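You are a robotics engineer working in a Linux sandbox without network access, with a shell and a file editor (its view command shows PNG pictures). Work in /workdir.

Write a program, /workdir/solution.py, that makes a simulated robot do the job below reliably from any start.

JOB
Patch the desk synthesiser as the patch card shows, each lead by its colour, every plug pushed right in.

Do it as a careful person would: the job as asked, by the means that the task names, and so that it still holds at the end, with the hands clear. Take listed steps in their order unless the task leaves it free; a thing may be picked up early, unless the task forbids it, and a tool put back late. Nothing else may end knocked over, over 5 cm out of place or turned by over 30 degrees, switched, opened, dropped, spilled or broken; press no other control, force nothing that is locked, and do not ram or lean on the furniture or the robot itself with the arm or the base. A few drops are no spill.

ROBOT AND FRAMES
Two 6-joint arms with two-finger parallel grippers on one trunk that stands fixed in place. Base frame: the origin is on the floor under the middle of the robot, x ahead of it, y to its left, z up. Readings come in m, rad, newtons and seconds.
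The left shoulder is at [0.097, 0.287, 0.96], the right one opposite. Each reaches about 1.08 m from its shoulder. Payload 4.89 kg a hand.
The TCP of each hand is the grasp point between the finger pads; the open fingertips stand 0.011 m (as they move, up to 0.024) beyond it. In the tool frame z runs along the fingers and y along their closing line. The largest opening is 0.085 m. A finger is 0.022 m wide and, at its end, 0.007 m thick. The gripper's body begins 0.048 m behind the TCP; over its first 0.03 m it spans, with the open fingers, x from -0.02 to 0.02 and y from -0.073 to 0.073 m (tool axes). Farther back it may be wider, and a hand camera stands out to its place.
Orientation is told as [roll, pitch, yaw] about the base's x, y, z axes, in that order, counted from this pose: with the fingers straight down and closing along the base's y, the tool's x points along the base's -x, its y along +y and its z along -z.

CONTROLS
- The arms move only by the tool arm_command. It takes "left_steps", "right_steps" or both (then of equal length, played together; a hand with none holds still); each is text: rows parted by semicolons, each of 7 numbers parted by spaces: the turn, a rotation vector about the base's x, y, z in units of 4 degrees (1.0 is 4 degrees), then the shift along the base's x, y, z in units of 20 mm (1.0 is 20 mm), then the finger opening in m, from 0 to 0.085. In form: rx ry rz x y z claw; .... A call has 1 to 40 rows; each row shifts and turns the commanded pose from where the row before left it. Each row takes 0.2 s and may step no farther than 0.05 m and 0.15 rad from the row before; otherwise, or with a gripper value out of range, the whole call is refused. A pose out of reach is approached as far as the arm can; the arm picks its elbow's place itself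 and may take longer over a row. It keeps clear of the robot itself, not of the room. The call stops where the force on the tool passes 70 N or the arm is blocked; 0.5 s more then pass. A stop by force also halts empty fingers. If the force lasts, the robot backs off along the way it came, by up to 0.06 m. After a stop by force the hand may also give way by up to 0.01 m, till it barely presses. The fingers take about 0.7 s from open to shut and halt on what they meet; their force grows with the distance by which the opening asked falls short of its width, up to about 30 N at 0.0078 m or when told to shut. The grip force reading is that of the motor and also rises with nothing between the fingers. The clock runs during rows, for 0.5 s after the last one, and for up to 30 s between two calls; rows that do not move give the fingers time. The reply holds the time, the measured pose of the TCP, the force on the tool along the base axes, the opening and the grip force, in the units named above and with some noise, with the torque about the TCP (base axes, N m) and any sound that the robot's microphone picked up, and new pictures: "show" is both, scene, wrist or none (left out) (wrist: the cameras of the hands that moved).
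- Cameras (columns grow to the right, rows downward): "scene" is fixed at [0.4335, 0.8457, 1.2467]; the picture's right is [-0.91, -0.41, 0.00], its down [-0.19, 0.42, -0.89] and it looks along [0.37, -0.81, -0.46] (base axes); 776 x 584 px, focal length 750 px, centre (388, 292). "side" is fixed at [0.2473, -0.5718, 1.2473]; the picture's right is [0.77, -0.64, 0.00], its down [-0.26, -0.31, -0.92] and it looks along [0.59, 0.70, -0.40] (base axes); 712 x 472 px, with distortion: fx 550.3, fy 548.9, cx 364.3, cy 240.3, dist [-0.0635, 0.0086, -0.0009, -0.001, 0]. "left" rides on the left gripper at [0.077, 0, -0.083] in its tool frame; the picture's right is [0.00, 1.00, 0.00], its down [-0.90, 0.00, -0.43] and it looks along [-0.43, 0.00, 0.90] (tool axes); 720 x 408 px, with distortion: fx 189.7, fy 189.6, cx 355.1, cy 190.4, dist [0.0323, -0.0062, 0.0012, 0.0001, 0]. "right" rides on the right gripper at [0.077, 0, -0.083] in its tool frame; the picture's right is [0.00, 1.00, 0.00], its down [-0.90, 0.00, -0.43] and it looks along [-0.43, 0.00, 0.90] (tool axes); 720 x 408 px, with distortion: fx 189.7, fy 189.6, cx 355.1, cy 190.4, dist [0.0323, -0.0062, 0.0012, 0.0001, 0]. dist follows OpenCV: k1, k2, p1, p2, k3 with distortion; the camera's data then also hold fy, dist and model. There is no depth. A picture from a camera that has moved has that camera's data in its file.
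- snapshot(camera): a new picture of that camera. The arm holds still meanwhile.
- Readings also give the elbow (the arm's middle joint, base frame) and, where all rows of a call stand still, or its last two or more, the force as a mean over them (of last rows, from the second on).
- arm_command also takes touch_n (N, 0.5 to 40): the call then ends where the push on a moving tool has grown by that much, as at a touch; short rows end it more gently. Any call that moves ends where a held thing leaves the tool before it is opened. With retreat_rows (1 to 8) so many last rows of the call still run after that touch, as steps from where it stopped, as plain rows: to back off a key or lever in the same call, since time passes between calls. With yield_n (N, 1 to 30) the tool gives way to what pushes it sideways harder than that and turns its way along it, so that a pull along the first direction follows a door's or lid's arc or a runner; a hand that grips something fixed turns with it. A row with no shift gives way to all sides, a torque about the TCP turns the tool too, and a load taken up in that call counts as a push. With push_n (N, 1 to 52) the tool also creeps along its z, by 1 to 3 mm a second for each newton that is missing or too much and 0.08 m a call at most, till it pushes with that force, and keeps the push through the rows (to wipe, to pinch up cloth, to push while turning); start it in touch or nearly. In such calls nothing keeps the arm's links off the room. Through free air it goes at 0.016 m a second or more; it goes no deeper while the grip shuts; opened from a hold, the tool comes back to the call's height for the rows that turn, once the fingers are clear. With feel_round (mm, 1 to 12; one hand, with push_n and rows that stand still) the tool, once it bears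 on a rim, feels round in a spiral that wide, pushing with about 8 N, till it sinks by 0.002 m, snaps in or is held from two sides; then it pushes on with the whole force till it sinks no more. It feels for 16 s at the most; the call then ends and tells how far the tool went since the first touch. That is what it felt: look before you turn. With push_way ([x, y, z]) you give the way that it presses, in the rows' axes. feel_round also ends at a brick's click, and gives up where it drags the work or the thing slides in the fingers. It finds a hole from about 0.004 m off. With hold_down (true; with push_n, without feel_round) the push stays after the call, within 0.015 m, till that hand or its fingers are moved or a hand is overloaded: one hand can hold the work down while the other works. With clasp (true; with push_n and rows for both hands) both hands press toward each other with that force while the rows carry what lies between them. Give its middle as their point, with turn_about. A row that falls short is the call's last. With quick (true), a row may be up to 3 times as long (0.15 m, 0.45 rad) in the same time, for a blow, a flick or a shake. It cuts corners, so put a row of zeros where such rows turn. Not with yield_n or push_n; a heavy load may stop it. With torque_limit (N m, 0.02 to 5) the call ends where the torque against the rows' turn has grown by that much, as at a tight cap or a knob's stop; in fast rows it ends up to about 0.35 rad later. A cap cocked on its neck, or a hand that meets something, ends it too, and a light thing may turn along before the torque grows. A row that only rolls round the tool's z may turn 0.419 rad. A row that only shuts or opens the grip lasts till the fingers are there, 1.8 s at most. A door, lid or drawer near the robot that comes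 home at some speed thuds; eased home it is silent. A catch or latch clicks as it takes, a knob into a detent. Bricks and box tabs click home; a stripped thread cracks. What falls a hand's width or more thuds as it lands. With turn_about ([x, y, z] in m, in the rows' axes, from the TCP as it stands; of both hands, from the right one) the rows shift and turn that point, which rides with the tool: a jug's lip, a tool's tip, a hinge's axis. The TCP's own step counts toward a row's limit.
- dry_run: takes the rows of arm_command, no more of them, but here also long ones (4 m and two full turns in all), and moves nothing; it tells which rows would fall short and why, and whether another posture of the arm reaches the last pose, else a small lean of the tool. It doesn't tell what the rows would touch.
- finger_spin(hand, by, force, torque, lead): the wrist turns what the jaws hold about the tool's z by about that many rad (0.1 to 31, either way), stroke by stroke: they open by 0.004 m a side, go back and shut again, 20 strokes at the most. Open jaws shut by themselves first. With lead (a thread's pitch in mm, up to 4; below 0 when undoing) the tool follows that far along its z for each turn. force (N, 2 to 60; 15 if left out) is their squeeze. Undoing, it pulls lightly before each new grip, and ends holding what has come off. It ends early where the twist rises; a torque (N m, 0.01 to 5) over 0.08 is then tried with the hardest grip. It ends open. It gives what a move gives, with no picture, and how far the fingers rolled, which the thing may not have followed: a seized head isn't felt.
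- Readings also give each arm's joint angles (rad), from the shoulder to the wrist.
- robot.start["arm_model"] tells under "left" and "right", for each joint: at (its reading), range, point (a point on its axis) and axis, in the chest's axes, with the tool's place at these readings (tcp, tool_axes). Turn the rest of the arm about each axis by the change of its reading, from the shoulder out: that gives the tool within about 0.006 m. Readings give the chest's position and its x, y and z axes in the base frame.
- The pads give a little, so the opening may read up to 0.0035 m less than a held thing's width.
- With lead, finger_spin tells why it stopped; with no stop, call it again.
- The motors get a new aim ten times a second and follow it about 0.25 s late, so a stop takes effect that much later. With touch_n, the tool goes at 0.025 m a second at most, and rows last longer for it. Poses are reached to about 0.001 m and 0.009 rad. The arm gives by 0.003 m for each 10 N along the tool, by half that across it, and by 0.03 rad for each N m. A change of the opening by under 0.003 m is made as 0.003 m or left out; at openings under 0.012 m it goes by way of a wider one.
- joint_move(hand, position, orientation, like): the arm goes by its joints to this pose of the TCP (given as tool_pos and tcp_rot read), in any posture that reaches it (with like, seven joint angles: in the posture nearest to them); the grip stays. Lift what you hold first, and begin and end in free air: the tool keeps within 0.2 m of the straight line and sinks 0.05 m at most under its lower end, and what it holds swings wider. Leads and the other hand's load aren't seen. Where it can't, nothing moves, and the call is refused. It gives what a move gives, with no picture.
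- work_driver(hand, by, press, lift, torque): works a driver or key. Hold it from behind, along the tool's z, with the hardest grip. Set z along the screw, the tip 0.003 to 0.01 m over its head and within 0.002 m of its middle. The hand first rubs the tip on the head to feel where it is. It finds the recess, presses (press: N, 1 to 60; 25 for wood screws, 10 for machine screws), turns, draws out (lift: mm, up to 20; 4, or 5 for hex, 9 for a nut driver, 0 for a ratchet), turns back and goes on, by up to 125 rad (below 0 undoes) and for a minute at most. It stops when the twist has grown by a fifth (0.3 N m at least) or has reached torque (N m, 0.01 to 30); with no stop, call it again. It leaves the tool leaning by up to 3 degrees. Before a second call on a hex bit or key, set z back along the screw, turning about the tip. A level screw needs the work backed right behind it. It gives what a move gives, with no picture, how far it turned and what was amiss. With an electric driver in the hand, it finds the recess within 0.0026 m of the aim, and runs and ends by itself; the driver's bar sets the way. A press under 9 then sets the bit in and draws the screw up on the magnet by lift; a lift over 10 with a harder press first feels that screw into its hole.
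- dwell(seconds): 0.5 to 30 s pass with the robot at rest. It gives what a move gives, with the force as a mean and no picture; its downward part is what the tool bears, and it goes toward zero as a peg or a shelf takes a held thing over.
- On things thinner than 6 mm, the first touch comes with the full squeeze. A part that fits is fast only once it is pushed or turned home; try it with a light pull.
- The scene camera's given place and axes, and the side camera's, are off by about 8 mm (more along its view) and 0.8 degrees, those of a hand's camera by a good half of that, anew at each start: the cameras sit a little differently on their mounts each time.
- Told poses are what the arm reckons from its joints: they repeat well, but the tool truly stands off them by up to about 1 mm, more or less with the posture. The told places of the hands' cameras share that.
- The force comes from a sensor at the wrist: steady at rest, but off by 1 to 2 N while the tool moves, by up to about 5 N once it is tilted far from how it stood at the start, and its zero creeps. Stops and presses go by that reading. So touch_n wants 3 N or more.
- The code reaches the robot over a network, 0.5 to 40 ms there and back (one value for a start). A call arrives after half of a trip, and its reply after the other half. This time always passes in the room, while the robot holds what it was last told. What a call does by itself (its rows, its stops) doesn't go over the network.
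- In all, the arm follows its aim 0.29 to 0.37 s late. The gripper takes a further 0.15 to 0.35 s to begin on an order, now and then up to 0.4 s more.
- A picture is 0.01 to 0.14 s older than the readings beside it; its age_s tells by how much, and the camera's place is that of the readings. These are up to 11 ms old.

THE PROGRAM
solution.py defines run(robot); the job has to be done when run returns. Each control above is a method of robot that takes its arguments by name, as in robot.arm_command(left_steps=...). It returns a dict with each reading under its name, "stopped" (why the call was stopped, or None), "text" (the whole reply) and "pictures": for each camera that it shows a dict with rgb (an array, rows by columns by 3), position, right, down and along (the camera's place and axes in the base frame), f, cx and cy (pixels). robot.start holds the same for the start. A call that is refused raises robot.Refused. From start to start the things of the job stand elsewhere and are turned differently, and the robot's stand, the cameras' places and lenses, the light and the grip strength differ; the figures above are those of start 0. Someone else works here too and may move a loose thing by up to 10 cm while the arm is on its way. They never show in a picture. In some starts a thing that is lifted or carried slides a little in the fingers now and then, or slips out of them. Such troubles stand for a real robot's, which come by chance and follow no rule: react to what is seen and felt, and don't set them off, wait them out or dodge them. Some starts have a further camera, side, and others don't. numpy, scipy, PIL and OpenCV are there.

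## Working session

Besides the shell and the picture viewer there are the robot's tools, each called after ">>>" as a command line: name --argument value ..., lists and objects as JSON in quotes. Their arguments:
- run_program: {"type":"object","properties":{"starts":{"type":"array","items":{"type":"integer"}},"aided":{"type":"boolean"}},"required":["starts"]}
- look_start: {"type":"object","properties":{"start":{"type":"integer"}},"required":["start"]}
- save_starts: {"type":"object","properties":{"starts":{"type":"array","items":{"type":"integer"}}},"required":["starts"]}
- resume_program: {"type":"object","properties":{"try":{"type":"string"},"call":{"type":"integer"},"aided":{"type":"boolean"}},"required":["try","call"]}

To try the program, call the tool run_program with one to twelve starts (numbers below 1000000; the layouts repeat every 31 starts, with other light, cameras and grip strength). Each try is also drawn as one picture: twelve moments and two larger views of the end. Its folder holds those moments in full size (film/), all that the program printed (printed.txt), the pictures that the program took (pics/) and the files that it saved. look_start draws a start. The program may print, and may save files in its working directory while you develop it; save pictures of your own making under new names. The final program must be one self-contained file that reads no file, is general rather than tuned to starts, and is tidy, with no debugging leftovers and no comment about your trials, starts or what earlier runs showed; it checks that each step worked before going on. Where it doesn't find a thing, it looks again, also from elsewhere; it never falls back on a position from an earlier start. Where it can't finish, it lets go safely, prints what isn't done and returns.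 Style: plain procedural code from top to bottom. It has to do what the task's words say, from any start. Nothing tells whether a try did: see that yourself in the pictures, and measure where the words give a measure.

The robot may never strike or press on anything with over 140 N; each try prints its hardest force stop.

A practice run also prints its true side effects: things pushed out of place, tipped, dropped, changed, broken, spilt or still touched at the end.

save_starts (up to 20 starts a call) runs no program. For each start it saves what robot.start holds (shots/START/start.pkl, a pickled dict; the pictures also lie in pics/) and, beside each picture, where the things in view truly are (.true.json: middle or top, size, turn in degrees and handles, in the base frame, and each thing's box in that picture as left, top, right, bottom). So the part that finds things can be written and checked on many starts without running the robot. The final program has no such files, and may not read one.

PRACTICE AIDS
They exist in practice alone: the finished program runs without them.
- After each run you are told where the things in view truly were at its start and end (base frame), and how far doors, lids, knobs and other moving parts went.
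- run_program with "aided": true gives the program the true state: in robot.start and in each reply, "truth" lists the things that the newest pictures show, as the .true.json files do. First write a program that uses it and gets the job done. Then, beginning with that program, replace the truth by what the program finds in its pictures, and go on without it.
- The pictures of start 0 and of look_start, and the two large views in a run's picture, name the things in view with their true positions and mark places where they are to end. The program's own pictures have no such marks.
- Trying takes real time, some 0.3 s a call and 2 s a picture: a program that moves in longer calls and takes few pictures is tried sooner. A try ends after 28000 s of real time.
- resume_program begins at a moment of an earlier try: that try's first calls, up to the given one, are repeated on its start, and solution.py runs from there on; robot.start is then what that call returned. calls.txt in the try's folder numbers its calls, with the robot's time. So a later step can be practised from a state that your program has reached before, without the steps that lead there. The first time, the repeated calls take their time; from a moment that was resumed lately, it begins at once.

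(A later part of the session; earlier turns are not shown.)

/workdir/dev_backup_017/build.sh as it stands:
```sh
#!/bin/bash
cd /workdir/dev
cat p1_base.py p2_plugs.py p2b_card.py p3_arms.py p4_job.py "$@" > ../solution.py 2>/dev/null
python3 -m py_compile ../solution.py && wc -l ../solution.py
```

```bash
cd /workdir/dev; sed -n 331,640p p4_job.py
```

```text
    for across, depth, yaw, lean, roll in product(np.linspace(-0.14, 0.14, 8), (0.08, 0.105), (0.3, 0.7, 1.1, 1.5),
                                                  (0.2, 0.5, 0.75), (0.0, 0.35)):
        pose = np.r_[on_panel(job['panel'], [across, depth, CASE_HIGH[2] + 0.006]),
                     -SIDE[hand] * yaw, lean, -SIDE[hand] * roll]
        if in_reach(hand, shifted(pose, 0.04 * UP)):
            points = hand_points(pose, 0.0)
            if case_gap(job, points[np.linalg.norm(points - pose[:3], axis=1) > 0.05]) > 0.012:
                tries.append((abs(across - JACK_POINTS[jack, 0]) + depth + 0.1 * lean ** 2 + 0.2 * roll, pose))
    return sorted(tries, key=lambda entry: entry[0])


def plan_hands(job, hand, jack, hold):
    """The roll of the hand that plugs in and the pose of the one that holds the case, or None where none fit."""
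    holders = holding_poses(job, OTHER[hand], jack)
    most_roll = 0.35 if jack - int(SIDE[hand]) in job['taken'] else 0.65
    best = (np.inf, None)
    for roll in np.arange(0.0, most_roll, 0.1) * -SIDE[hand]:
        working = [pin_at(job, jack, hold, roll, PIN + 0.005), pin_at(job, jack, hold, roll, -0.04, 0.04)]
        if not in_reach(hand, working[0]) or case_gap(job, arm_links(hand, working[0])[1:]) < ARM_RADIUS + 0.03:
            continue
        for cost, pose in holders:
            cost += 0.25 * abs(roll)
            if cost < best[0]:
                gap = min(hands_gap({hand: place, OTHER[hand]: pose}) for place in working)
                cost += 8 * max(0.035 - gap, 0)
                if gap > 0.025 and cost < best[0]:
                    best = (cost, (roll, pose))
    return best[1]


def hold_case(job, hand, pose):
    """Press the synthesiser down with this hand, so that a push on a plug does not slide it away."""
    job['claw'][hand] = 0.0
    above = shifted(pose, 0.035 * UP)
    move(job, hand, [shifted(above, 0.04 * UP - 0.08 * heading(pose[3])), above], rest=1)
    top = job['panel'][2] + CASE_HIGH[2]
    felt = feel_floor(job, hand, pose, top)
    if felt is None or abs(felt - top) > 0.005:
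        return False
    play(job, hand, [np.zeros(6)] * 5, push_n=HOLD_DOWN, push_way=[0, 0, -1], hold_down=True)
    return True


def release_case(job, hand):
    pose = pose_of(job, hand)
    if pose[2] < park_pose(hand)[2] - 0.02:
        nudge(job, hand, 0.02 * UP, stride=0.005, rest=0)
        job['claw'][hand] = OPENING
        move(job, hand, [shifted(pose, 0.07 * UP - 0.08 * heading(pose[3])), park_pose(hand)], rest=0)


def depth_past(job, hand, mouth):
    return (pose_of(job, hand)[:3] - mouth[:3]) @ heading(mouth[3])


def push_on(job, hand, mouth, resting, home):
    """Push the plug toward the depth where it should be home, giving way to side loads. Returns whether it snapped."""
    def load():
        force = job['now'][hand + '_force'] - resting
        return -force @ inward, force - (force @ inward) * inward

    inward = heading(mouth[3])
    for _ in range(10):
        depth, (push, aside) = depth_past(job, hand, mouth), load()
        if 'snap' in job['heard'] or push > HARDEST_PUSH or depth > home + 0.003:
            break
        step = np.clip(home + 0.004 - depth - push / STIFFNESS, 0.002, 0.006)
        nudge(job, hand, step * inward + np.clip(0.6 * aside / STIFFNESS, -0.001, 0.001), stride=0.0015, rest=1)
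    nudge(job, hand, -max(load()[0], 0) / STIFFNESS * inward, stride=0.002, rest=0)
    return 'snap' in job['heard']


def push_from_behind(job, hand, mouth):
    """Close the fingers round the boot of a plug in the jack and push on its barrel. Returns whether it is home."""
    inward = heading(mouth[3])
    home = PIN + GRIP_BACK - SHOULDER - FINGER_WIDTH / 2
    set_fingers(job, hand, 0.016)
    move(job, hand, [shifted(mouth, (home - PIN + 0.001) * inward)], stride=0.004, rest=0)
    set_fingers(job, hand, 0.006)
    resting = np.array(job['now'][hand + '_force'])
    if move(job, hand, [shifted(mouth, (home + 0.006) * inward)], stride=0.002, rest=0, touch_n=20):
        if abs(depth_past(job, hand, mouth) - home) < 0.002:
            return True
    return push_on(job, hand, mouth, resting, home)


def pin_is_in(job, hand, mouth):
    """Whether a jack holds the pin against a small shift to either side."""
    left = heading(mouth[3] + np.pi / 2)
    loads = []
    for shift in (0.002, -0.004, 0.002):
        nudge(job, hand, shift * left)
        loads.append(job['now'][hand + '_force'] @ left)
    return loads[1] - loads[0] > 4


def push_home(job, hand, mouth):
    """Feel the pin into the jack before it and push. Returns 'home', 'part way', or None where it did not enter."""
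    inward = heading(mouth[3])
    move(job, hand, [shifted(mouth, -0.004 * inward)], stride=0.002)
    if np.linalg.norm(pose_of(job, hand)[:3] - mouth[:3]) > 0.008:
        return None
    resting = np.array(job['now'][hand + '_force'])
    job['heard'].discard('snap')
    move(job, hand, [shifted(mouth, 0.009 * inward)], stride=0.0012, rest=0, touch_n=8)
    if depth_past(job, hand, mouth) < 0.0035:
        outcome = play(job, hand, [np.zeros(6)] * 5, feel_round=6, push_n=15, push_way=list(inward))
        if 'sank' not in str(outcome):
            return None
        mouth = np.r_[pose_of(job, hand)[:3] - depth_past(job, hand, mouth) * inward, mouth[3:]]
        move(job, hand, [shifted(mouth, depth_past(job, hand, mouth) * inward)], stride=0.001)
    if push_on(job, hand, mouth, resting, PIN):
        return 'home'
    if not pin_is_in(job, hand, mouth):
        return None
    return 'home' if push_from_behind(job, hand, mouth) else 'part way'


def held_colour(job, hand, view, hold):
    pose = pose_of(job, hand)
    spots = np.array(list(product(np.arange(-0.018, 0.008, 0.001), (-0.0015, 0.0015), [hold['rise'] + 0.003])))
    return colour_of(view, pose[:3] + spots @ plug_axes(np.r_[pose[:4], pose[4] - hold['lean']]).T)


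def steady_case(job, hand, jack, hold):
    """From a viewing pose, have the other hand hold the case. Returns this hand's roll and last view, or None."""
    for _ in range(3):
        if update_panel(job, hand) is None:
            return None
        planned = job['panel']
        plan = plan_hands(job, hand, jack, hold)
        if not plan:
            return None
        roll, holder = plan
        view = update_panel(job, hand) if hold_case(job, OTHER[hand], holder) else None
        if view and np.linalg.norm(job['panel'][:3] - planned[:3]) < 0.02:
            return roll, view
        release_case(job, OTHER[hand])
    return None


def plug_in(job, hand, colour, jack, hold):
    """Carry the held plug to the jack and push it in. Returns how far it went, as push_home does."""
    carry(job, hand, viewing_pose(job, hand, JACK_POINTS[jack, 0]), CARRY_HEIGHT)
    ready = holds(job, hand, 'barrel') and steady_case(job, hand, jack, hold)
    if not ready or not holds(job, hand, 'barrel') or held_colour(job, hand, ready[1], hold) != colour:
        return None
    roll = ready[0]
    approach = [(-0.04, 0.04), (-0.012, 0.014), (-0.006, 0.0)]
    move(job, hand, [pin_at(job, jack, hold, roll, *place) for place in approach], stride=0.02)
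    panel = refit_panel(look(job, hand), job['panel'])
    job['panel'] = job['panel'] if panel is None else panel
    return push_home(job, hand, pin_at(job, jack, hold, roll, 0.0)) if holds(job, hand, 'barrel') else None


def back_off(job, hand):
    """Take both hands from the case."""
    pose = pose_of(job, hand)
    across, back, up = from_panel(job['panel'], pose[:3])
    stops = [before_panel(job, [across, -0.07, max(up, 0.045)], 0.0, GRIP_LEAN, pose[5])] if back > -0.07 else []
    move(job, hand, stops + [viewing_pose(job, hand, across)], stride=0.025)
    release_case(job, OTHER[hand])


def check_jacks(job, hand):
    """Look at the panel and note the jacks that have lost their plug. A pop with none empty casts doubt on all."""
    take_turn(job, hand)
    travel(job, hand, viewing_pose(job, hand, from_panel(job['panel'], pose_of(job, hand)[:3])[0]))
    view = update_panel(job, hand)
    barrel = np.linspace([0, 0, 0], [0, -SHOULDER, 0], 8)
    empty = [jack for jack, _ in (panel_dots(view, job['panel'], 0.002) if view else []) if jack in job['taken']
             and colour_of(view, on_panel(job['panel'], JACK_POINTS[jack] + barrel)) == 'white']
    for jack in empty:
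        job['last_seen'][job['taken'].pop(jack)] = on_panel(job['panel'], JACK_POINTS[jack] - [0, 0.06, 0])
    if 'pop' in job['heard'] and not empty:
        job['unsure'] |= set(job['taken'])
    job['unsure'] -= set(empty)
    job['heard'].discard('pop')


def put_back(job, hand, colour, jack):
    """After a try that failed, draw the plug from the jack and lay it down."""
    if holds(job, hand, 'boot'):
        nudge(job, hand, -0.02 * heading(job['panel'][3]), stride=0.004)
    else:
        let_go(job, hand)
    job['last_seen'][colour] = pose_of(job, hand)[:3]
    back_off(job, hand)
    if holds(job, hand, 'boot'):
        poses = [before_panel(job, [JACK_POINTS[jack, 0], -back, 0.05], 0.0, GRIP_LEAN) for back in (0.09, 0.12, 0.15)]
        move(job, hand, [first_in_reach(hand, poses)], stride=0.02)
        job['last_seen'][colour] = lay_down(job, hand, look(job, hand), CARRY_HEIGHT)


def try_plug(job, colour, jack, failed):
    """One try at getting this colour's plug into the jack or to a better place. Returns the hand used, or None."""
    found = find_grip(job, colour, failed)
    if not found:
        return tug_lead(job, colour, failed)
    hand, view, plug, (pose, opening, neat) = found
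    rise = pick(job, hand, plug, pose, opening)
    if not holds(job, hand, 'boot'):
        failed.append(plug)
        let_go(job, hand)
    elif not neat or rise is None or not holds(job, hand, 'barrel'):
        job['last_seen'][colour] = lay_down(job, hand, view, 0.035)
    else:
        hold = {'reach': TIP + GRIP_BACK, 'rise': rise, 'lean': pose_of(job, hand)[4]}
        reached = plug_in(job, hand, colour, jack, hold)
        if reached:
            job['taken'][jack] = colour
            job['unsure'] |= {jack} if reached != 'home' else set()
            let_go(job, hand)
            back_off(job, hand)
        else:
            put_back(job, hand, colour, jack)
    return hand


def patch_jack(job, colour, jack):
    """Try until the jack has its plug, or nothing is left to try."""
    failed = []
    for _ in range(10):
        hand = jack not in job['taken'] and try_plug(job, colour, jack, failed)
        if not hand:
            return
        check_jacks(job, hand)


def press_again(job, jack):
    """Push once more on the plug in this jack. Returns whether it is home."""
    hand = hand_for(job, on_panel(job['panel'], JACK_POINTS[jack]))
    hold = {'reach': TIP + GRIP_BACK, 'rise': 0.0, 'lean': GRIP_LEAN}
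    take_turn(job, hand)
    job['claw'][hand] = NARROW
    travel(job, hand, viewing_pose(job, hand, JACK_POINTS[jack, 0]))
    ready = steady_case(job, hand, jack, hold)
    home = False
    if ready:
        stops = [pin_at(job, jack, hold, ready[0], *place) for place in [(-0.03, 0.05), (0.006, 0.02), (0.006, 0.0)]]
        move(job, hand, stops[:2], stride=0.02)
        job['heard'].discard('snap')
        if not move(job, hand, stops[2:], stride=0.004, touch_n=6):
            home = push_from_behind(job, hand, pin_at(job, jack, hold, ready[0], 0.0))
        let_go(job, hand)
    back_off(job, hand)
    return home


# ---------------------------------------------------------------- the job

def order_of_work(job, patch):
    """(colour, jack) of all plugs: on each side the inner leads first, and of each lead the nearer jack."""
    def rank(lead):
        own = across.get(lead[0])
        return (sum(0 < other / own < 1 for other in across.values()), abs(own)) if own else (len(patch), 0.0)

    for place in search_places(job):
        unseen = [colour for colour, _, _ in patch if colour not in job['last_seen']]
        view = overview(job, place) if unseen else None
        for colour in unseen:
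            for plug in loose_plugs(job, view, colour, place, 0.24)[:1]:
                job['last_seen'][colour] = plug[:3]
    across = {colour: from_panel(job['panel'], place)[0] for colour, place in job['last_seen'].items()}
    return [(colour, jack) for colour, *jacks in sorted(patch, key=rank)
            for jack in sorted(jacks, key=lambda jack: abs(JACK_POINTS[jack, 0] - across.get(colour, 0.0)))]


def patch_all(job, work):
    """Plug in what is missing, and look the panel over, till all is in."""
    for _ in range(3):
        for colour, jack in work:
            patch_jack(job, colour, jack)
        for hand in HANDS:
            check_jacks(job, hand)
        job['unsure'] = {jack for jack in sorted(job['unsure']) if not press_again(job, jack)}
        if len(job['taken']) == len(work) and not job['unsure']:
            return


def run(robot):
    job = {'robot': robot, 'now': robot.start, 'claw': {hand: OPENING for hand in HANDS}, 'heard': set(),
           'taken': {}, 'unsure': set(), 'last_seen': {}}
    if not survey(job):
        print('Nothing is patched: the synthesiser was not found.')
        return
    patch = read_card(job)
    if not patch:
        print('Nothing is patched: the patch card could not be read.')
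        return
    work = order_of_work(job, patch)
    try:
        patch_all(job, work)
    except robot.Refused as refusal:
        print('A move was refused:', refusal)
    for hand in HANDS:
        if holds(job, hand, 'boot'):
            lay_down(job, hand, look(job, hand), CARRY_HEIGHT)
        travel(job, hand, park_pose(hand))
    for colour, jack in work:
        if jack not in job['taken'] or jack in job['unsure']:
            print('Not done: the %s lead is not pushed home in %s.' % (colour, JACKS[jack]))
```

```bash
cd /workdir/dev; cat k2.py; cat k13.py; cat lv.py; cat log_tail.py; cat faults.py; cat tr.py; ls ../runs | grep 017
```

```text
exec(open("lv.py").read())
# how the panel estimate and the trays move through a run
for run in sys.argv[1:]:
    n=len(glob.glob(f'/workdir/runs/{run}/v*.pkl')); last={}; p0=None; out=[]
    for i in range(n):
        e=load(run,i)
        for t in e['truth'] or []:
            if 'plug' in t['name'] or 'lead' in t['name'] and 'tray' not in t['name']: continue
            c=np.array(t.get('centre',t.get('top',[0,0,0])))
            if t['name'] in last and np.linalg.norm(c-last[t['name']])>0.003: out.append((i,t['name'],((c-last[t['name']])*1000).round(0)))
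            last[t['name']]=c
        if 'front' in e['job']:
            p=e['job']['panel']
            if p0 is not None and np.linalg.norm((p-p0)[:3])>0.002: out.append((i,'panel',((p-p0)*1000).round(0)))
            p0=p
    print(run,list(last),out)
exec(open("lv.py").read())
run=sys.argv[1]; ims=[];lab=[]
for i in map(int,sys.argv[2:]):
    e=load(run,i); job,v=view_of(e)
    front=job['front']; panel=job['panel']
    rough=panel
    for step in (0.003, 0.001):
        rough, likeness = search_panel([v], front, rough, np.array([3, 3, 24]) * step, np.array([1, 1, 8]) * step)
    print(i,e['tag'],from_panel(panel,pose_of(job,e['hand'])[:3]),likeness,rough-panel,[d for d,_ in panel_dots(v,rough,0.003)])
    ims.append(up(e)); lab.append(str(i))
sheet(ims,'/workdir/view/k13.png',cols=2,w=720,labels=lab)
"""helpers to read logged runs"""
import pickle,re,glob,sys
exec(''.join(open('/workdir/dev/'+f).read() for f in ('p1_base.py','p2_plugs.py','p2b_card.py','p3_arms.py','p4_job.py')))
from sheet import sheet
np.set_printoptions(precision=4,suppress=True,linewidth=200)
def load(run,i): return pickle.load(open(f'/workdir/runs/{run}/v{i:03d}.pkl','rb'))
def view_of(e):
    job=dict(e['job'],now=e['now']); h=e['hand']
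    v=mounted(e['pic'],job['mounts'][h]); v.update(free=free_pixels(v,pose_of(job,h)[:3]),cast=job['casts'][h])
    v['open']=open_pixels(v,job['panel'],job['taken']); v['maps']=colour_maps(v); return job,v
def up(e,crop=None):
    im=e['pic']['rgb'][::-1,::-1,::-1]
    return (im[crop[0]:crop[1],crop[2]:crop[3]] if crop else im).copy()
def index(run):
    out=[];name=None;n=0;stack=''
    for l in open(f'/workdir/runs/{run}/trace.txt'):
        m=re.search(r'> patch_jack (\w+) (\d+)',l)
        if m: name=(m.group(1),int(m.group(2))); n=0
        if '> pick' in l: n+=1
        m=re.search(r'# view (\d+)',l)
        if m: out.append((int(m.group(1)),name,n))
    return out
def true_plugs(e,colour): return [t for t in e['truth'] or [] if t['name']==colour+' patch plug']


import pickle as _pickle, time as _time
_LOG = []
_T0 = _time.time()
_TRACE = open('trace.txt', 'w')
def _say(*a):
    print(*a, file=_TRACE, flush=True)
def _r(x):
    if isinstance(x, np.ndarray): return '[' + ' '.join('%.4f' % v for v in x.ravel()) + ']' if x.size < 10 else '<arr>'
    if isinstance(x, (float, np.floating)): return '%.4f' % x
    if isinstance(x, dict): return '<d>' if len(x) > 5 else '{' + ', '.join('%s:%s' % (k, _r(v)) for k, v in x.items()) + '}'
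    if isinstance(x, (list, tuple)): return '(' + ', '.join(_r(v) for v in x[:4]) + ')'
    return str(x)[:60]
_STACK = []
_CALLS = [0]
def _wrap(name):
    f = globals()[name]
    def g(job, *a, **k):
        _STACK.append(name)
        _say('  ' * len(_STACK) + '>', name, *[_r(x) for x in a], 'call', _CALLS[0], 't', job['now']['t'], 'real %d' % (_time.time() - _T0))
        out = f(job, *a, **k)
        _say('  ' * len(_STACK) + '<', name, _r(out))
        _STACK.pop()
        return out
    globals()[name] = g
for _n in ['survey', 'overview', 'close_look', 'choose_grip', 'tug_lead', 'pin_is_in', 'free_spot', 'pick', 'feel_floor', 'lay_down', 'plug_in', 'patch_jack', 'update_panel', 'carry', 'read_card', 'held_colour', 'check_jacks', 'measure_hold', 'order_of_work', 'loose_plugs', 'push_from_behind', 'press_again', 'put_back', 'hold_case', 'push_home', 'plan_hands']:
    if _n in globals(): _wrap(_n)
_play = play
def play(job, hand, rows, **options):
    out = _play(job, hand, rows, **options)
    _CALLS[0] += -(-len(rows) // 40)
    n = job['now']
    if out or _STACK[-1:] in (['push_home'], ['pin_is_in'], ['tug_lead'], ['pick'], ['hold_case'], ['push_from_behind']) or 'heard' in n['text']:
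        p = pose_of(job, hand)
        _say('  ' * len(_STACK) + '   .', hand[0], len(rows), 'P', (from_panel(job['panel'], p[:3]) * 1000).round(1) if 'panel' in job else '', np.degrees(p[3:]).round(1), 'F', n[hand + '_force'], 'w', n[hand + '_grip_width'], str(out)[:70] if out else '', [l for l in n['text'].splitlines() if 'heard' in l] or '')
    return out
def snapshot(job, hand):
    r = job['robot'].snapshot(camera=hand)
    listen(job, r)
    _CALLS[0] += 1
    e = dict(tag='/'.join(_STACK), hand=hand, pic=r['pictures'][hand], truth=r.get('truth'), now={k: v for k, v in job['now'].items() if k not in ('pictures', 'truth')},
             job={k: (v.copy() if isinstance(v, (dict, set)) else v) for k, v in job.items() if k not in ('robot', 'now')}, call=_CALLS[0])
    _pickle.dump(e, open('v%03d.pkl' % len(_LOG), 'wb'))
    _say('  ' * len(_STACK) + '   # view', len(_LOG))
    _LOG.append(1)
    return r['pictures'][hand]

_FAILS = [0]
_plug_in = plug_in
def plug_in(job, *a):
    out = _plug_in(job, *a)
    _FAILS[0] += not out
    return out
_find = find_grip
def find_grip(job, *a):
    if _FAILS[0] > MAX_FAILS or job['now']['t'] > MAX_T:
        raise SystemError('dev stop')
    return _find(job, *a)
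_run = run
def run(robot):
    try:
        _run(robot)
    except SystemError as e:
        print(e)
    print('fails', _FAILS[0], 'real %d' % (_time.time() - _T0))
MAX_FAILS, MAX_T = 3, 1200


# injected faults (practice only)
_RNG = [None]
def _rng(job):
    if _RNG[0] is None:
        _RNG[0] = np.random.default_rng(int(abs(job['robot'].start['left_tool_pos'][0] * 1e4) + abs(job['panel'][0] * 1e6)))
    return _RNG[0]
_move = move
_IN_CARRY = [False]
def move(job, hand, stops, stride=0.04, rest=2, **options):
    if _STACK[-2:] == ['plug_in', 'carry'] and _rng(job).random() < P_DROP or \
            _STACK[-1:] == ['plug_in'] and len(stops) == 3 and _rng(job).random() < P_DROP / 2:
        poses = steps_along([pose_of(job, hand)] + list(stops), stride)
        k = int(_rng(job).integers(2, len(poses)))
        _move(job, hand, poses[1:k + 1], stride, 0)
        _say('FAULT drop at', (from_panel(job['panel'], pose_of(job, hand)[:3]) * 1000).round(0))
        job['claw'][hand] = 0.02
        play(job, hand, [np.zeros(6)] * 6)
        set_fingers(job, hand, 0.0)
        return 'slipped'
    return _move(job, hand, stops, stride, rest, **options)
_pick = pick
def pick(job, hand, plug, pose, opening):
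    u = _rng(job).random()
    neat = pose[4] > 0.1
    if neat and u < P_SLIDE:
        d = _rng(job).uniform(0.003, 0.009) * _rng(job).choice([-1, 1])
        _say('FAULT slide %.1f' % (d * 1000))
        pose = shifted(pose, -d * heading(pose[3]))
    rise = _pick(job, hand, plug, pose, opening)
    if neat and rise is not None and u > 1 - P_TILT:
        d = _rng(job).uniform(0.002, 0.007) * _rng(job).choice([-1, 1])
        _say('FAULT rise %.1f' % (d * 1000))
        rise += d
    return rise
P_DROP, P_SLIDE, P_TILT = 0.13, 0.05, 0.05
MAX_FAILS, MAX_T = 14, 1800
"""short summary of a run's trace"""
import re,sys
for run in sys.argv[1:]:
    print('==',run)
    line='';push=None
    for l in open(f'/workdir/runs/{run}/trace.txt'):
        m=re.search(r'> patch_jack (\w+ \d+) call (\d+) t (\S+) real (\d+)',l)
        if m:
            if line: print(line)
            line=f'{m.group(1)} c{m.group(2)} t{float(m.group(3)):.0f} r{m.group(4)}:'
        elif l.startswith('FAULT'): line+=' <'+re.sub(r' +',' ',l[6:].strip())+'>'
        elif '> overview' in l: line+=' o'
        elif '< close_look None' in l: line+=' c?'
        elif '< choose_grip None' in l: line+=' NOGRIP'
        elif '> tug_lead' in l: line+=' TUG'
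        elif '< pin_is_in' in l: line+=' IN:'+l.split()[2]
        elif '> pick' in l:
            v=[float(x) for x in re.findall(r'\[(.*?)\]',l)[1].split()]; line+=' P(y%.1f l%.2f r%.2f w%s)'%(v[3],v[4],v[5],re.search(r'\] (\S+) call',l).group(1)[3:5])
        elif '< pick None' in l: line+='!'
        elif '> lay_down' in l: line+=' LD'
        elif '< update_panel None' in l: line+=' U?'
        elif '< hold_case False' in l: line+=' H?'
        elif '< plan_hands' in l: line+=' roll'+(l.split('(')[1][:5] if '(' in l else 'NONE')
        elif '> push_home' in l: push=[]
        elif '> push_from_behind' in l:
            if push is None: push=['']
            push.append('B')
        elif '> press_again' in l: print(line); line='again '+l.split()[2]
        elif '< press_again' in l: line+=' ['+' '.join(push or [])+'] '+l.split()[2]; push=None
        elif '< held_colour' in l: line+='' if line.startswith(l.split()[2]) else ' COLOUR:'+l.split()[2]
        elif '< push_home' in l: line+=' ['+' '.join(push[1:])+']'; push=None
        elif '< plug_in None' in l or '< plug_in False' in l: line+=' FAIL'
        elif re.search(r'< (measure_hold)',l): line+=' '+l.strip()[2:70]
        elif push is not None:
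            m=re.search(r'\. \w \d+ P \[(.*?)\] \[(.*?)\] F \[(.*?)\] w (\S+)(.*)',l)
            if m:
                p=[float(x) for x in m.group(1).split()]; f=[float(x) for x in m.group(3).split(',')]
                push.append('%.1f:%.0f%s'%(p[1],(f[0]**2+f[1]**2)**.5,'S' if 'snap' in l else 'F' if 'it sank' in l or 'felt' in l else 'x' if 'stopped' in l else ''))
        if 'heard' in l and 'snap' not in l: line+=' '+l[l.index('heard'):].strip()
        if 'stopped' in l and 'changed by as' not in l and 'it sank' not in l: line+=' STOP<'+l[l.index('stopped'):].strip()[11:90]+'>'
    print(line)
017_start31020
017_start31022
017_start3114
017_start3119
017_start620026
017_start620030
017_start63
017_start70
017_start77
017_start83
```

```bash
cd /workdir/dev; python3 k2.py 017_start31022 017_start63; python3 tr.py 017_start31022 017_start63 017_start620026
```

```text
017_start31022 ['right lead tray', 'empty can', 'desk synthesiser', 'left lead tray'] [(72, 'right lead tray', array([41., 30.,  0.]))]
017_start63 ['empty can', 'right lead tray', 'left lead tray', 'desk synthesiser'] [(217, 'left lead tray', array([-5., 10.,  0.]))]
== 017_start31022
 o o
blue 3 c28 t50 r63: o <slide -5.8> P(y-0.1 l0.21 r0.00 w24) roll-0.00 [-21.2:1 -16.5:4 -15.1:11 -14.7:15 -13.5:18 -10.9:16S -11.0:7]
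blue 10 c61 t118 r191: o P(y0.5 l0.03 r-0.28 w18) LD o P(y0.6 l0.21 r0.00 w24) roll-0.50 [-28.0:3x -23.0:2F -23.1:2 -22.2:15 -20.1:25 -15.9:21S -15.8:7]
white 7 c111 t219 r371: o P(y0.1 l0.21 r0.00 w24) roll0.000 [-22.2:5 -18.5:12 -14.6:12S -14.5:3]
white 4 c142 t284 r490: o P(y-0.1 l0.03 r0.28 w18) LD o P(y-0.4 l0.21 r0.00 w24) roll0.000 [-21.3:5 -16.3:8S -16.2:3]
yellow 2 c188 t374 r640: o P(y-0.1 l0.21 r0.00 w24) roll-0.00 [-23.4:6 -18.6:10S -18.6:4]
yellow 5 c218 t442 r742: o P(y0.7 l0.21 r0.00 w24) <drop at [-277. 103. 19.]> FAIL o P(y0.7 l0.21 r0.00 w24) <rise 2.2> roll-0.00 [-28.9:1x -19.0:2F -19.1:1 -16.4:11 -15.0:12S -15.1:6]
green 6 c267 t543 r887: o P(y0.1 l0.21 r0.00 w24) roll0.000 [-25.2:3x -22.2:9 -19.9:22 -16.0:19S -16.0:5]
green 0 c299 t611 r1011: o P(y-0.6 l0.21 r0.00 w24) <drop at [ 95. -76. 75.]> FAIL o P(y-0.2 l0.58 r0.00 w18) LD o P(y-0.7 l0.03 r0.28 w18) o P(y-0.5 l0.03 r0.40 w18)! o P(y-0.4 l0.03 r0.40 w18)! o o o o o o o o o TUG o o P(y-0.3 l0.05 r0.00 w18)! o P(y-0.5 l0.03 r0.28 w18)! o P(y-0.1 l0.58 r0.00 w18)! o o o o c? o o o o o TUG o o P(y-0.9 l0.05 r0.00 w18)! o P(y0.2 l0.03 r-0.28 w18)!
red 1 c478 t956 r1663: o P(y-0.1 l0.03 r0.28 w18) LD o P(y0.1 l0.21 r0.00 w24) roll-0.10 [-22.1:5 -20.0:16 -15.4:15S -15.4:7]
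red 9 c526 t1058 r1824: o P(y1.0 l0.21 r0.00 w24) <drop at [-346. -90. 34.]> FAIL o P(y1.5 l0.03 r0.28 w18) LD o P(y1.5 l0.21 r0.00 w24) roll-0.30 [-22.6:5 -21.9:17 -15.5:16S -15.6:5]
blue 3 c595 t1196 r2056:
blue 10 c595 t1196 r2056:
white 7 c595 t1196 r2056:
white 4 c595 t1196 r2056:
yellow 2 c595 t1196 r2056:
yellow 5 c595 t1196 r2056:
green 6 c595 t1196 r2056:
green 0 c595 t1196 r2056: o P(y0.1 l0.03 r-0.28 w18)! o o o o o o o o o TUG o o P(y0.0 l0.05 r0.00 w18)! o o c? o o o o o o o TUG o o P(y0.2 l0.05 r0.00 w18) o o o o o o o o o TUG o o P(y-0.7 l0.05 r0.00 w18)! o o o o o o o o o TUG o o P(y-0.3 l0.05 r0.00 w18)! o o o o o o o o o TUG o o P(y-0.9 l0.05 r0.00 w18)! o o o o o o o o o TUG o o P(y-0.0 l0.05 r0.00 w18)! o o o o o o o o o TUG o o P(y0.3 l0.05 r0.00 w18)! o o o o o o o o o TUG o o P(y-0.2 l0.05 r0.00 w18)! o o o o o o o o o TUG o o P(y0.3 l0.05 r0.00 w18)!
red 1 c917 t1778 r2734:
red 9 c917 t1778 r2734:
blue 3 c923 t1794 r2749:
blue 10 c923 t1794 r2749:
white 7 c923 t1794 r2749:
white 4 c923 t1794 r2749:
yellow 2 c923 t1794 r2749:
yellow 5 c923 t1794 r2749:
green 6 c923 t1794 r2749:
green 0 c923 t1794 r2749: o P(y0.1 l0.03 r-0.28 w18)!
== 017_start63
 o o
blue 3 c28 t52 r61: o <slide -8.2> P(y0.0 l0.21 r0.00 w24) roll-0.00 <drop at [-55. -40. 14.]> FAIL o P(y0.0 l0.03 r-0.28 w18) LD o P(y0.0 l0.21 r0.00 w24) roll-0.00 [-22.9:5 -20.5:17 -16.3:18S -16.2:4]
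blue 10 c102 t198 r304: o o c? o o o o <slide -8.2> P(y-0.1 l0.58 r0.00 w18)! o o o o o o o o o TUG o o P(y-0.2 l0.05 r0.00 w18) o P(y-0.6 l0.21 r0.00 w24) roll0.000 [-22.6:4 -19.2:13 -15.0:13S -15.0:5]
white 7 c195 t393 r567: o P(y0.0 l0.21 r0.00 w24) roll0.000 [-22.1:3 -17.7:8 -14.9:11S -14.9:7]
white 4 c225 t455 r667: o <slide 7.7> P(y-0.5 l0.21 r0.00 w24) roll0.000 [-27.3:2x -22.0:2S -22.1:3 -22.1:3]
yellow 2 c255 t531 r799: o P(y0.0 l0.21 r0.00 w24) roll-0.00 [-22.8:6 -20.7:17 -16.2:17S -16.3:7]
yellow 5 c286 t595 r907: o P(y0.4 l0.21 r0.00 w24) roll-0.10 [-21.6:4 -19.0:13 -15.0:14S -14.9:4]
green 6 c316 t656 r1020: o P(y0.0 l0.21 r0.00 w24) <drop at [353. -17. 35.]> FAIL o P(y0.2 l0.21 r0.00 w24) roll0.000 [-23.1:5 -20.0:15 -15.8:15S -15.7:7]
green 0 c364 t758 r1185: o P(y-1.1 l0.21 r0.00 w24) roll0.500 [-23.1:4 -19.9:10 -15.2:11S -15.2:5]
red 1 c394 t823 r1333: o P(y0.0 l0.03 r0.28 w18) LD o P(y0.0 l0.21 r0.00 w24) <drop at [-223. -91. 74.]> heard: thud'] FAIL o P(y-0.0 l0.21 r0.00 w24) <drop at [-161. -90. 84.]> FAIL o P(y-0.1 l0.21 r0.00 w18) roll-0.00 [-22.8:4 -18.3:9 -16.5:19S -16.4:4]
red 9 c476 t981 r1565: o P(y-0.1 l0.58 r0.28 w18)! o o o o o o o o o TUG o o P(y-0.7 l0.05 r0.00 w18)! o o P(y-0.3 l0.58 r0.28 w18)! o o P(y-0.2 l0.58 r0.00 w18)! o o P(y-0.2 l0.58 r0.28 w18)! o o P(y-0.2 l0.58 r0.00 w18)! o o P(y-0.3 l0.58 r0.00 w18)! o o P(y-0.3 l0.58 r0.28 w18)! o o P(y-0.3 l0.58 r0.00 w18)! o o o o o <slide -7.2> P(y-0.3 l0.58 r0.28 w18)!
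blue 3 c635 t1255 r2005:
blue 10 c635 t1255 r2005:
white 7 c635 t1255 r2005:
white 4 c635 t1255 r2005:
yellow 2 c635 t1255 r2005:
yellow 5 c635 t1255 r2005:
green 6 c635 t1255 r2005:
green 0 c635 t1255 r2005:
red 1 c635 t1255 r2005:
red 9 c635 t1255 r2005: o P(y-0.4 l0.58 r0.00 w18)! o o P(y-0.4 l0.58 r0.00 w18)! o o P(y-0.4 l0.58 r0.00 w18)! o o P(y-0.4 l0.58 r0.00 w18)! o o P(y-0.4 l0.58 r0.00 w18)! o o o c? o o o o o o TUG o o P(y-0.3 l0.05 r0.00 w18) o o o P(y-0.4 l0.58 r0.00 w18)! o o o P(y-0.4 l0.58 r0.00 w18)! o o o o o o o o o TUG o o P(y-0.7 l0.05 r0.00 w18) o P(y-0.7 l0.58 r0.00 w18)!
blue 3 c816 t1574 r2476:
blue 10 c816 t1574 r2476:
white 7 c816 t1574 r2476:
white 4 c816 t1574 r2476:
yellow 2 c816 t1574 r2476:
yellow 5 c816 t1574 r2476:
green 6 c816 t1574 r2476:
green 0 c816 t1574 r2476:
red 1 c816 t1574 r2476:
red 9 c816 t1574 r2476: o P(y-0.8 l0.58 r0.00 w18)! o o o o o o o o o TUG o o P(y-0.9 l0.05 r0.00 w18)! o P(y-0.9 l0.58 r0.00 w18) LD o P(y-0.4 l0.21 r0.00 w24) roll-0.00 [-24.6:3x -21.7:9 -19.4:21 -15.6:16S -15.6:3]
== 017_start620026
 o o
blue 3 c28 t52 r70: o P(y-0.0 l0.21 r0.00 w24) roll-0.00 IN:True [-22.7:6x -20.9:10 -18.3:21 -17.0:23 -15.5:25 -12.6:21 -12.6:8 -12.6:9 -12.6:6 -12.6:8 B -10.5:1 -50.3:1 -49.8:0 -38.2:4x]
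blue 10 c68 t133 r232: o P(y0.1 l0.03 r-0.40 w18) LD o P(y0.1 l0.21 r0.00 w24) roll-0.00 [-21.6:4 -17.1:9 -15.0:13S -15.0:5]
white 7 c115 t227 r388: o P(y-0.1 l0.21 r0.00 w24) <drop at [281. -72. 35.]> FAIL o P(y0.5 l0.21 r0.00 w24) roll0.000 [-29.1:3x -22.5:4F -22.6:2 -21.6:16 -19.3:27 -17.9:28 -14.3:21S -14.3:10]
white 4 c167 t336 r569: o P(y-0.5 l0.21 r0.00 w24) roll0.000 [-23.9:3x -21.3:10 -19.3:23 -15.9:17S -15.8:7]
yellow 2 c198 t402 r673: o P(y-0.0 l0.21 r0.00 w24) roll-0.10 [-24.8:2x -21.3:10 -18.7:21 -17.9:22 -15.2:21 -13.0:19S -13.0:8]
yellow 5 c232 t472 r784: o P(y0.3 l0.21 r0.00 w24) roll-0.00 [-22.0:5 -18.1:9 -15.7:15S -15.6:5]
green 6 c262 t536 r891: o P(y-0.1 l0.21 r0.00 w24) roll0.000 [-22.2:6 -18.6:12 -16.1:16S -16.1:4]
green 0 c293 t604 r1017: o P(y-1.0 l0.21 r0.00 w24) roll0.400 [-23.0:8 -17.5:10S -17.5:6]
red 1 c322 t668 r1153: o P(y-0.0 l0.03 r0.28 w18) LD o P(y0.0 l0.21 r0.00 w24) <drop at [-400. -4. 39.]> FAIL o P(y0.1 l0.03 r-0.28 w18) LD o P(y0.1 l0.21 r0.00 w24) <drop at [-108. -100. 99.]> heard: thud'] FAIL o P(y0.3 l0.21 r0.00 w24) roll-0.00 [-24.3:6 -19.8:13 -14.9:15S -14.8:3]
red 9 c421 t865 r1435: o o P(y0.4 l0.58 r0.00 w18)! o P(y0.4 l0.58 r-0.28 w18)! o o o o o o o o o TUG o o P(y0.2 l0.05 r0.00 w18) o o o o o o o o o TUG o o P(y-0.0 l0.05 r0.00 w18) o o o o o o o o o TUG o o P(y0.2 l0.05 r0.00 w18) o P(y-0.0 l0.03 r0.28 w18)! o o o o o o o o o TUG o o P(y-0.2 l0.05 r0.00 w18)! o o o o o o o o o TUG o o P(y-0.2 l0.05 r0.00 w18)! o o o o o o o o o TUG o o P(y-0.5 l0.05 r0.00 w18) o o o o o o o o o TUG o o
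blue 3 c704 t1388 r2239:
blue 10 c704 t1388 r2239:
white 7 c704 t1388 r2239:
white 4 c704 t1388 r2239:
yellow 2 c704 t1388 r2239:
yellow 5 c704 t1388 r2239:
green 6 c704 t1388 r2239:
green 0 c704 t1388 r2239:
red 1 c704 t1388 r2239:
red 9 c704 t1388 r2239: o P(y-0.0 l0.58 r0.00 w18) o P(y-0.1 l0.58 r0.00 w18)! o o o o o o o o o TUG o o P(y-0.2 l0.05 r0.00 w18)! o o o o o o o o o TUG o o P(y-0.2 l0.05 r0.00 w18)! o o o o o o o o o TUG o o P(y-0.3 l0.05 r0.00 w18)! o o o o o o o o o TUG o o P(y-0.2 l0.05 r0.00 w18)! o P(y-0.0 l0.58 r0.00 w18) <drop at [-66. -85. -25.]> FAIL o o o o o P(y0.1 l0.21 r0.00 w24) FAIL o P(y-0.8 l0.03 r0.28 w18)! o o o o o o o o o TUG o o P(y-0.0 l0.05 r0.00 w18)
blue 3 c968 t1880 r3055:
blue 10 c968 t1880 r3055:
white 7 c968 t1880 r3055:
white 4 c968 t1880 r3055:
yellow 2 c968 t1880 r3055:
yellow 5 c968 t1880 r3055:
green 6 c968 t1880 r3055:
green 0 c968 t1880 r3055:
red 1 c968 t1880 r3055:
red 9 c968 t1880 r3055:
```

```bash
cd /workdir/dev; grep -n "# view \(6[6-9]\|7[0-3]\)$" ../runs/017_start31022/trace.txt; awk '/# view 66$/,/# view 73$/' ../runs/017_start31022/trace.txt | cut -c1-220; python3 k13.py 017_start31022 68 69 70 71 72 73
```

```text
571:         # view 66
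575:       # view 67
580:       # view 68
603:         # view 69
607:       # view 70
612:       # view 71
628:         # view 72
632:       # view 73
         # view 66
      < update_panel <d>
    < check_jacks None
    > overview [0.7740 -0.0658 0.8738] call 316 t 641.9 real 1050
       # view 67
    < overview <d>
    > loose_plugs <d> green [0.7740 -0.0658 0.8738] 0.2400 call 318 t 644.8 real 1053
    < loose_plugs ([0.8428 -0.0780 0.7453 -0.2487 0.0000])
    > close_look green [0.8428 -0.0780 0.7453 -0.2487 0.0000] call 318 t 644.8 real 1053
       # view 68
      > loose_plugs <d> green [0.8428 -0.0780 0.7453 -0.2487 0.0000] 0.0600 call 320 t 647.3 real 1056
      < loose_plugs ([0.8421 -0.0783 0.7453 -0.2238 0.0000])
    < close_look (right, <d>, [0.8421 -0.0783 0.7453 -0.2238 0.0000])
    > choose_grip right <d> [0.8421 -0.0783 0.7453 -0.2238 0.0000] call 320 t 647.3 real 1057
    < choose_grip ([0.8333 -0.0763 0.7483 -0.2238 0.5800 0.0000], 0.0180, False)
    > pick right [0.8421 -0.0783 0.7453 -0.2238 0.0000] [0.8333 -0.0763 0.7483 -0.2238 0.5800 0.0000] 0.0180 call 320 t 647.3 real 1057
       . r 23 P [105.6 -53.3   7. ] [-13.   33.2   0. ] F [0.2, -2.4, 0.2] w 0.0181  
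      > feel_floor right [0.8333 -0.0763 0.7483 -0.2238 0.5800 0.0000] 0.7398 [0.5344 -0.1216 -0.8365] call 321 t 653.1 real 1061
         . r 19 P [117.1 -30.1 -30.9] [-13.   33.2   0. ] F [0.3, -2.4, 0.4] w 0.0181 stopped in row 15 (right hand): the force on the tool changed by as mu 
      < feel_floor 0.7403
       . r 1 P [117.  -30.  -30.9] [-13.   33.2   0. ] F [0.0, -2.1, -0.1] w 0.0181  
       . r 3 P [116.9 -30.  -30.8] [-12.4  33.2   0.1] F [0.6, -2.3, 0.1] w 0.0112  
    < pick -0.0031
    > lay_down right <d> 0.0350 call 325 t 661.1 real 1084
      > free_spot right <d> [0.8339 -0.0758 0.7489 -0.2169 0.5800 0.0017] call 325 t 661.1 real 1084
      < free_spot [0.8339 -0.1658 0.7503 -0.2169 0.2100 0.0000]
      > carry right [0.8339 -0.1658 0.7748 -0.2169 0.5800 0.0017] 0.0350 call 325 t 661.1 real 1084
         . r 14 P [181.6 -64.3  -4.3] [-12.1  33.1   0.5] F [0.1, 1.2, -0.3] w 0.0108 stopped in row 12 (right hand): the force on the tool changed by as mu 
      < carry None
    < lay_down [0.7919 -0.1440 0.8119]
    > check_jacks right call 330 t 678.3 real 1149
      > update_panel right call 331 t 680.3 real 1150
         # view 69
      < update_panel <d>
    < check_jacks None
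    > overview [0.7919 -0.1440 0.8119] call 332 t 680.3 real 1151
       # view 70
    < overview <d>
    > loose_plugs <d> green [0.7919 -0.1440 0.8119] 0.2400 call 334 t 683.1 real 1154
    < loose_plugs ([0.8156 -0.1565 0.7503 -0.7370 0.0000])
    > close_look green [0.8156 -0.1565 0.7503 -0.7370 0.0000] call 334 t 683.1 real 1155
       # view 71
      > loose_plugs <d> green [0.8156 -0.1565 0.7503 -0.7370 0.0000] 0.0600 call 336 t 688.1 real 1159
      < loose_plugs ([0.8153 -0.1574 0.7503 -0.6870 0.0000])
    < close_look (right, <d>, [0.8153 -0.1574 0.7503 -0.6870 0.0000])
    > choose_grip right <d> [0.8153 -0.1574 0.7503 -0.6870 0.0000] call 336 t 688.1 real 1160
    < choose_grip ([0.8130 -0.1555 0.7524 -0.6870 0.0300 0.2800], 0.0180, False)
    > pick right [0.8153 -0.1574 0.7503 -0.6870 0.0000] [0.8130 -0.1555 0.7524 -0.6870 0.0300 0.2800] 0.0180 call 336 t 688.1 real 1160
       . r 6 P [195.6 -80.1  16.7] [-39.2   2.1  16.4] F [0.3, -0.4, 0.4] w 0.0184  
      > feel_floor right [0.8130 -0.1555 0.7524 -0.6870 0.0300 0.2800] 0.7448 [0.1984 0.1945 -0.9606] call 337 t 690.5 real 1161
         . r 19 P [188.9 -70.1 -26.3] [-39.3   1.8  16. ] F [0.4, 0.0, 2.0] w 0.0188 stopped in row 14 (right hand): the force on the tool changed by as mu 
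      < feel_floor 0.7458
       . r 1 P [188.9 -70.1 -26.2] [-39.3   1.8  16. ] F [0.0, 0.0, 1.3] w 0.0188  
       . r 3 P [186.7 -68.9 -25.1] [-39.2   1.8  16.5] F [2.4, 6.4, 4.3] w 0.0021  
    < pick -0.0033
    > check_jacks right call 343 t 703.0 real 1206
      > update_panel right call 344 t 706.9 real 1209
         # view 72
      < update_panel <d>
    < check_jacks None
    > overview [0.8153 -0.1574 0.7503] call 345 t 706.9 real 1210
       # view 73
68 patch_jack/close_look [ 0.1282 -0.009   0.1004] 0.7498895736880645 [0.001 0.    0.    0.   ] [0, 1, 8, 9, 13, 14, 15, 16]
69 patch_jack/check_jacks/update_panel [ 0.1098 -0.1003  0.0998] 0.8122027366466623 [0. 0. 0. 0.] [0, 1, 8, 9, 11, 12, 13, 14, 15]
70 patch_jack/overview [ 0.1729 -0.0871  0.1298] 0.7680918040481753 [0.    0.001 0.    0.   ] [0, 1, 8, 9, 11, 12, 13, 14, 15, 16]
71 patch_jack/close_look [ 0.2032 -0.0587  0.0153] 0.3054522210463536 [ 0.001 -0.001  0.     0.   ] [8, 9]
72 patch_jack/check_jacks/update_panel [ 0.1106 -0.1003  0.1005] 0.8141360719564787 [0. 0. 0. 0.] [0, 1, 8, 9, 11, 12, 13, 14, 15]
73 patch_jack/overview [ 0.1909 -0.068   0.13  ] 0.7555143176881921 [0.    0.001 0.    0.   ] [0, 1, 8, 9, 11, 12, 13, 14, 15, 16]
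```

View /workdir/view/k13.png

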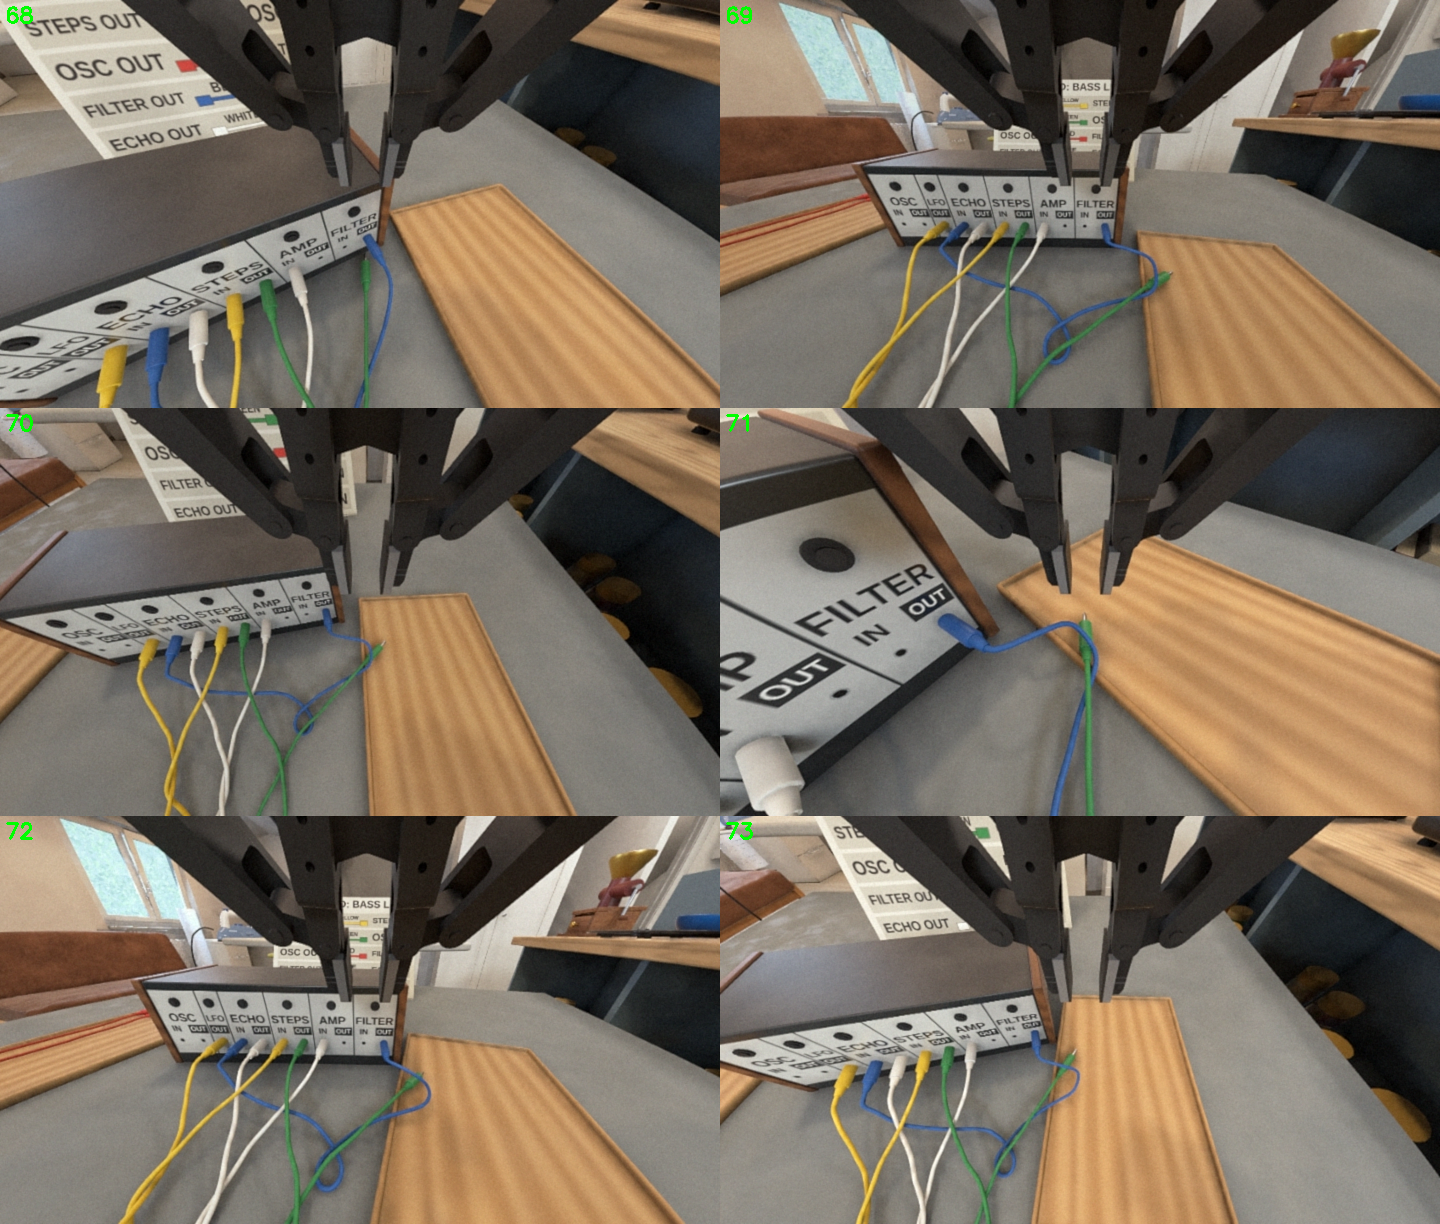

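```bash
cd /workdir/dev; cat ed.py; ./build.sh; awk 'length>120 {print FILENAME": "FNR": "length}' p1_base.py p2_plugs.py p2b_card.py p3_arms.py p4_job.py
python3 - <<'E'
import ast,re,collections
src=open('/workdir/solution.py').read()
t=ast.parse(src)
defs=[n.name for n in t.body if isinstance(n,ast.FunctionDef)]+[x.id for n in t.body if isinstance(n,ast.Assign) for x in n.targets if isinstance(x,ast.Name)]
for n in t.body:
    if isinstance(n,(ast.Import,ast.ImportFrom)): defs+=[(a.asname or a.name) for a in n.names]
used=collections.Counter(n.id for n in ast.walk(t) if isinstance(n,ast.Name) and isinstance(n.ctx,ast.Load))
print('unused',[d for d in defs if not used[d]])
for f in t.body:
    if isinstance(f,ast.FunctionDef):
        st={n.id for n in ast.walk(f) if isinstance(n,ast.Name) and isinstance(n.ctx,ast.Store)}|{a.arg for a in f.args.args}
        ld={n.id for n in ast.walk(f) if isinstance(n,ast.Name) and isinstance(n.ctx,ast.Load)}
        u=[s for s in st-ld if s!='_']
        if u: print(f.name,u)
        sh=[s for s in st if s in defs]
        if sh: print('shadow',f.name,sh)
print(len(defs))
E
```

```text
import re
def sub(f,a,b):
    s=open(f).read(); assert s.count(a)==1,(f,a,s.count(a)); open(f,'w').write(s.replace(a,b))
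def func(f,name,new):
    s=open(f).read()
    m=re.search(r'^def %s\(.*?(?=^\n\n(def |# ---)|\Z)'%name,s,re.S|re.M); assert m,name
    open(f,'w').write(s[:m.start()]+new.lstrip('\n')+s[m.end():])
1350 ../solution.py
p1_base.py: 281: 121
p2_plugs.py: 104: 121
p4_job.py: 33: 123
unused ['run']
173
```

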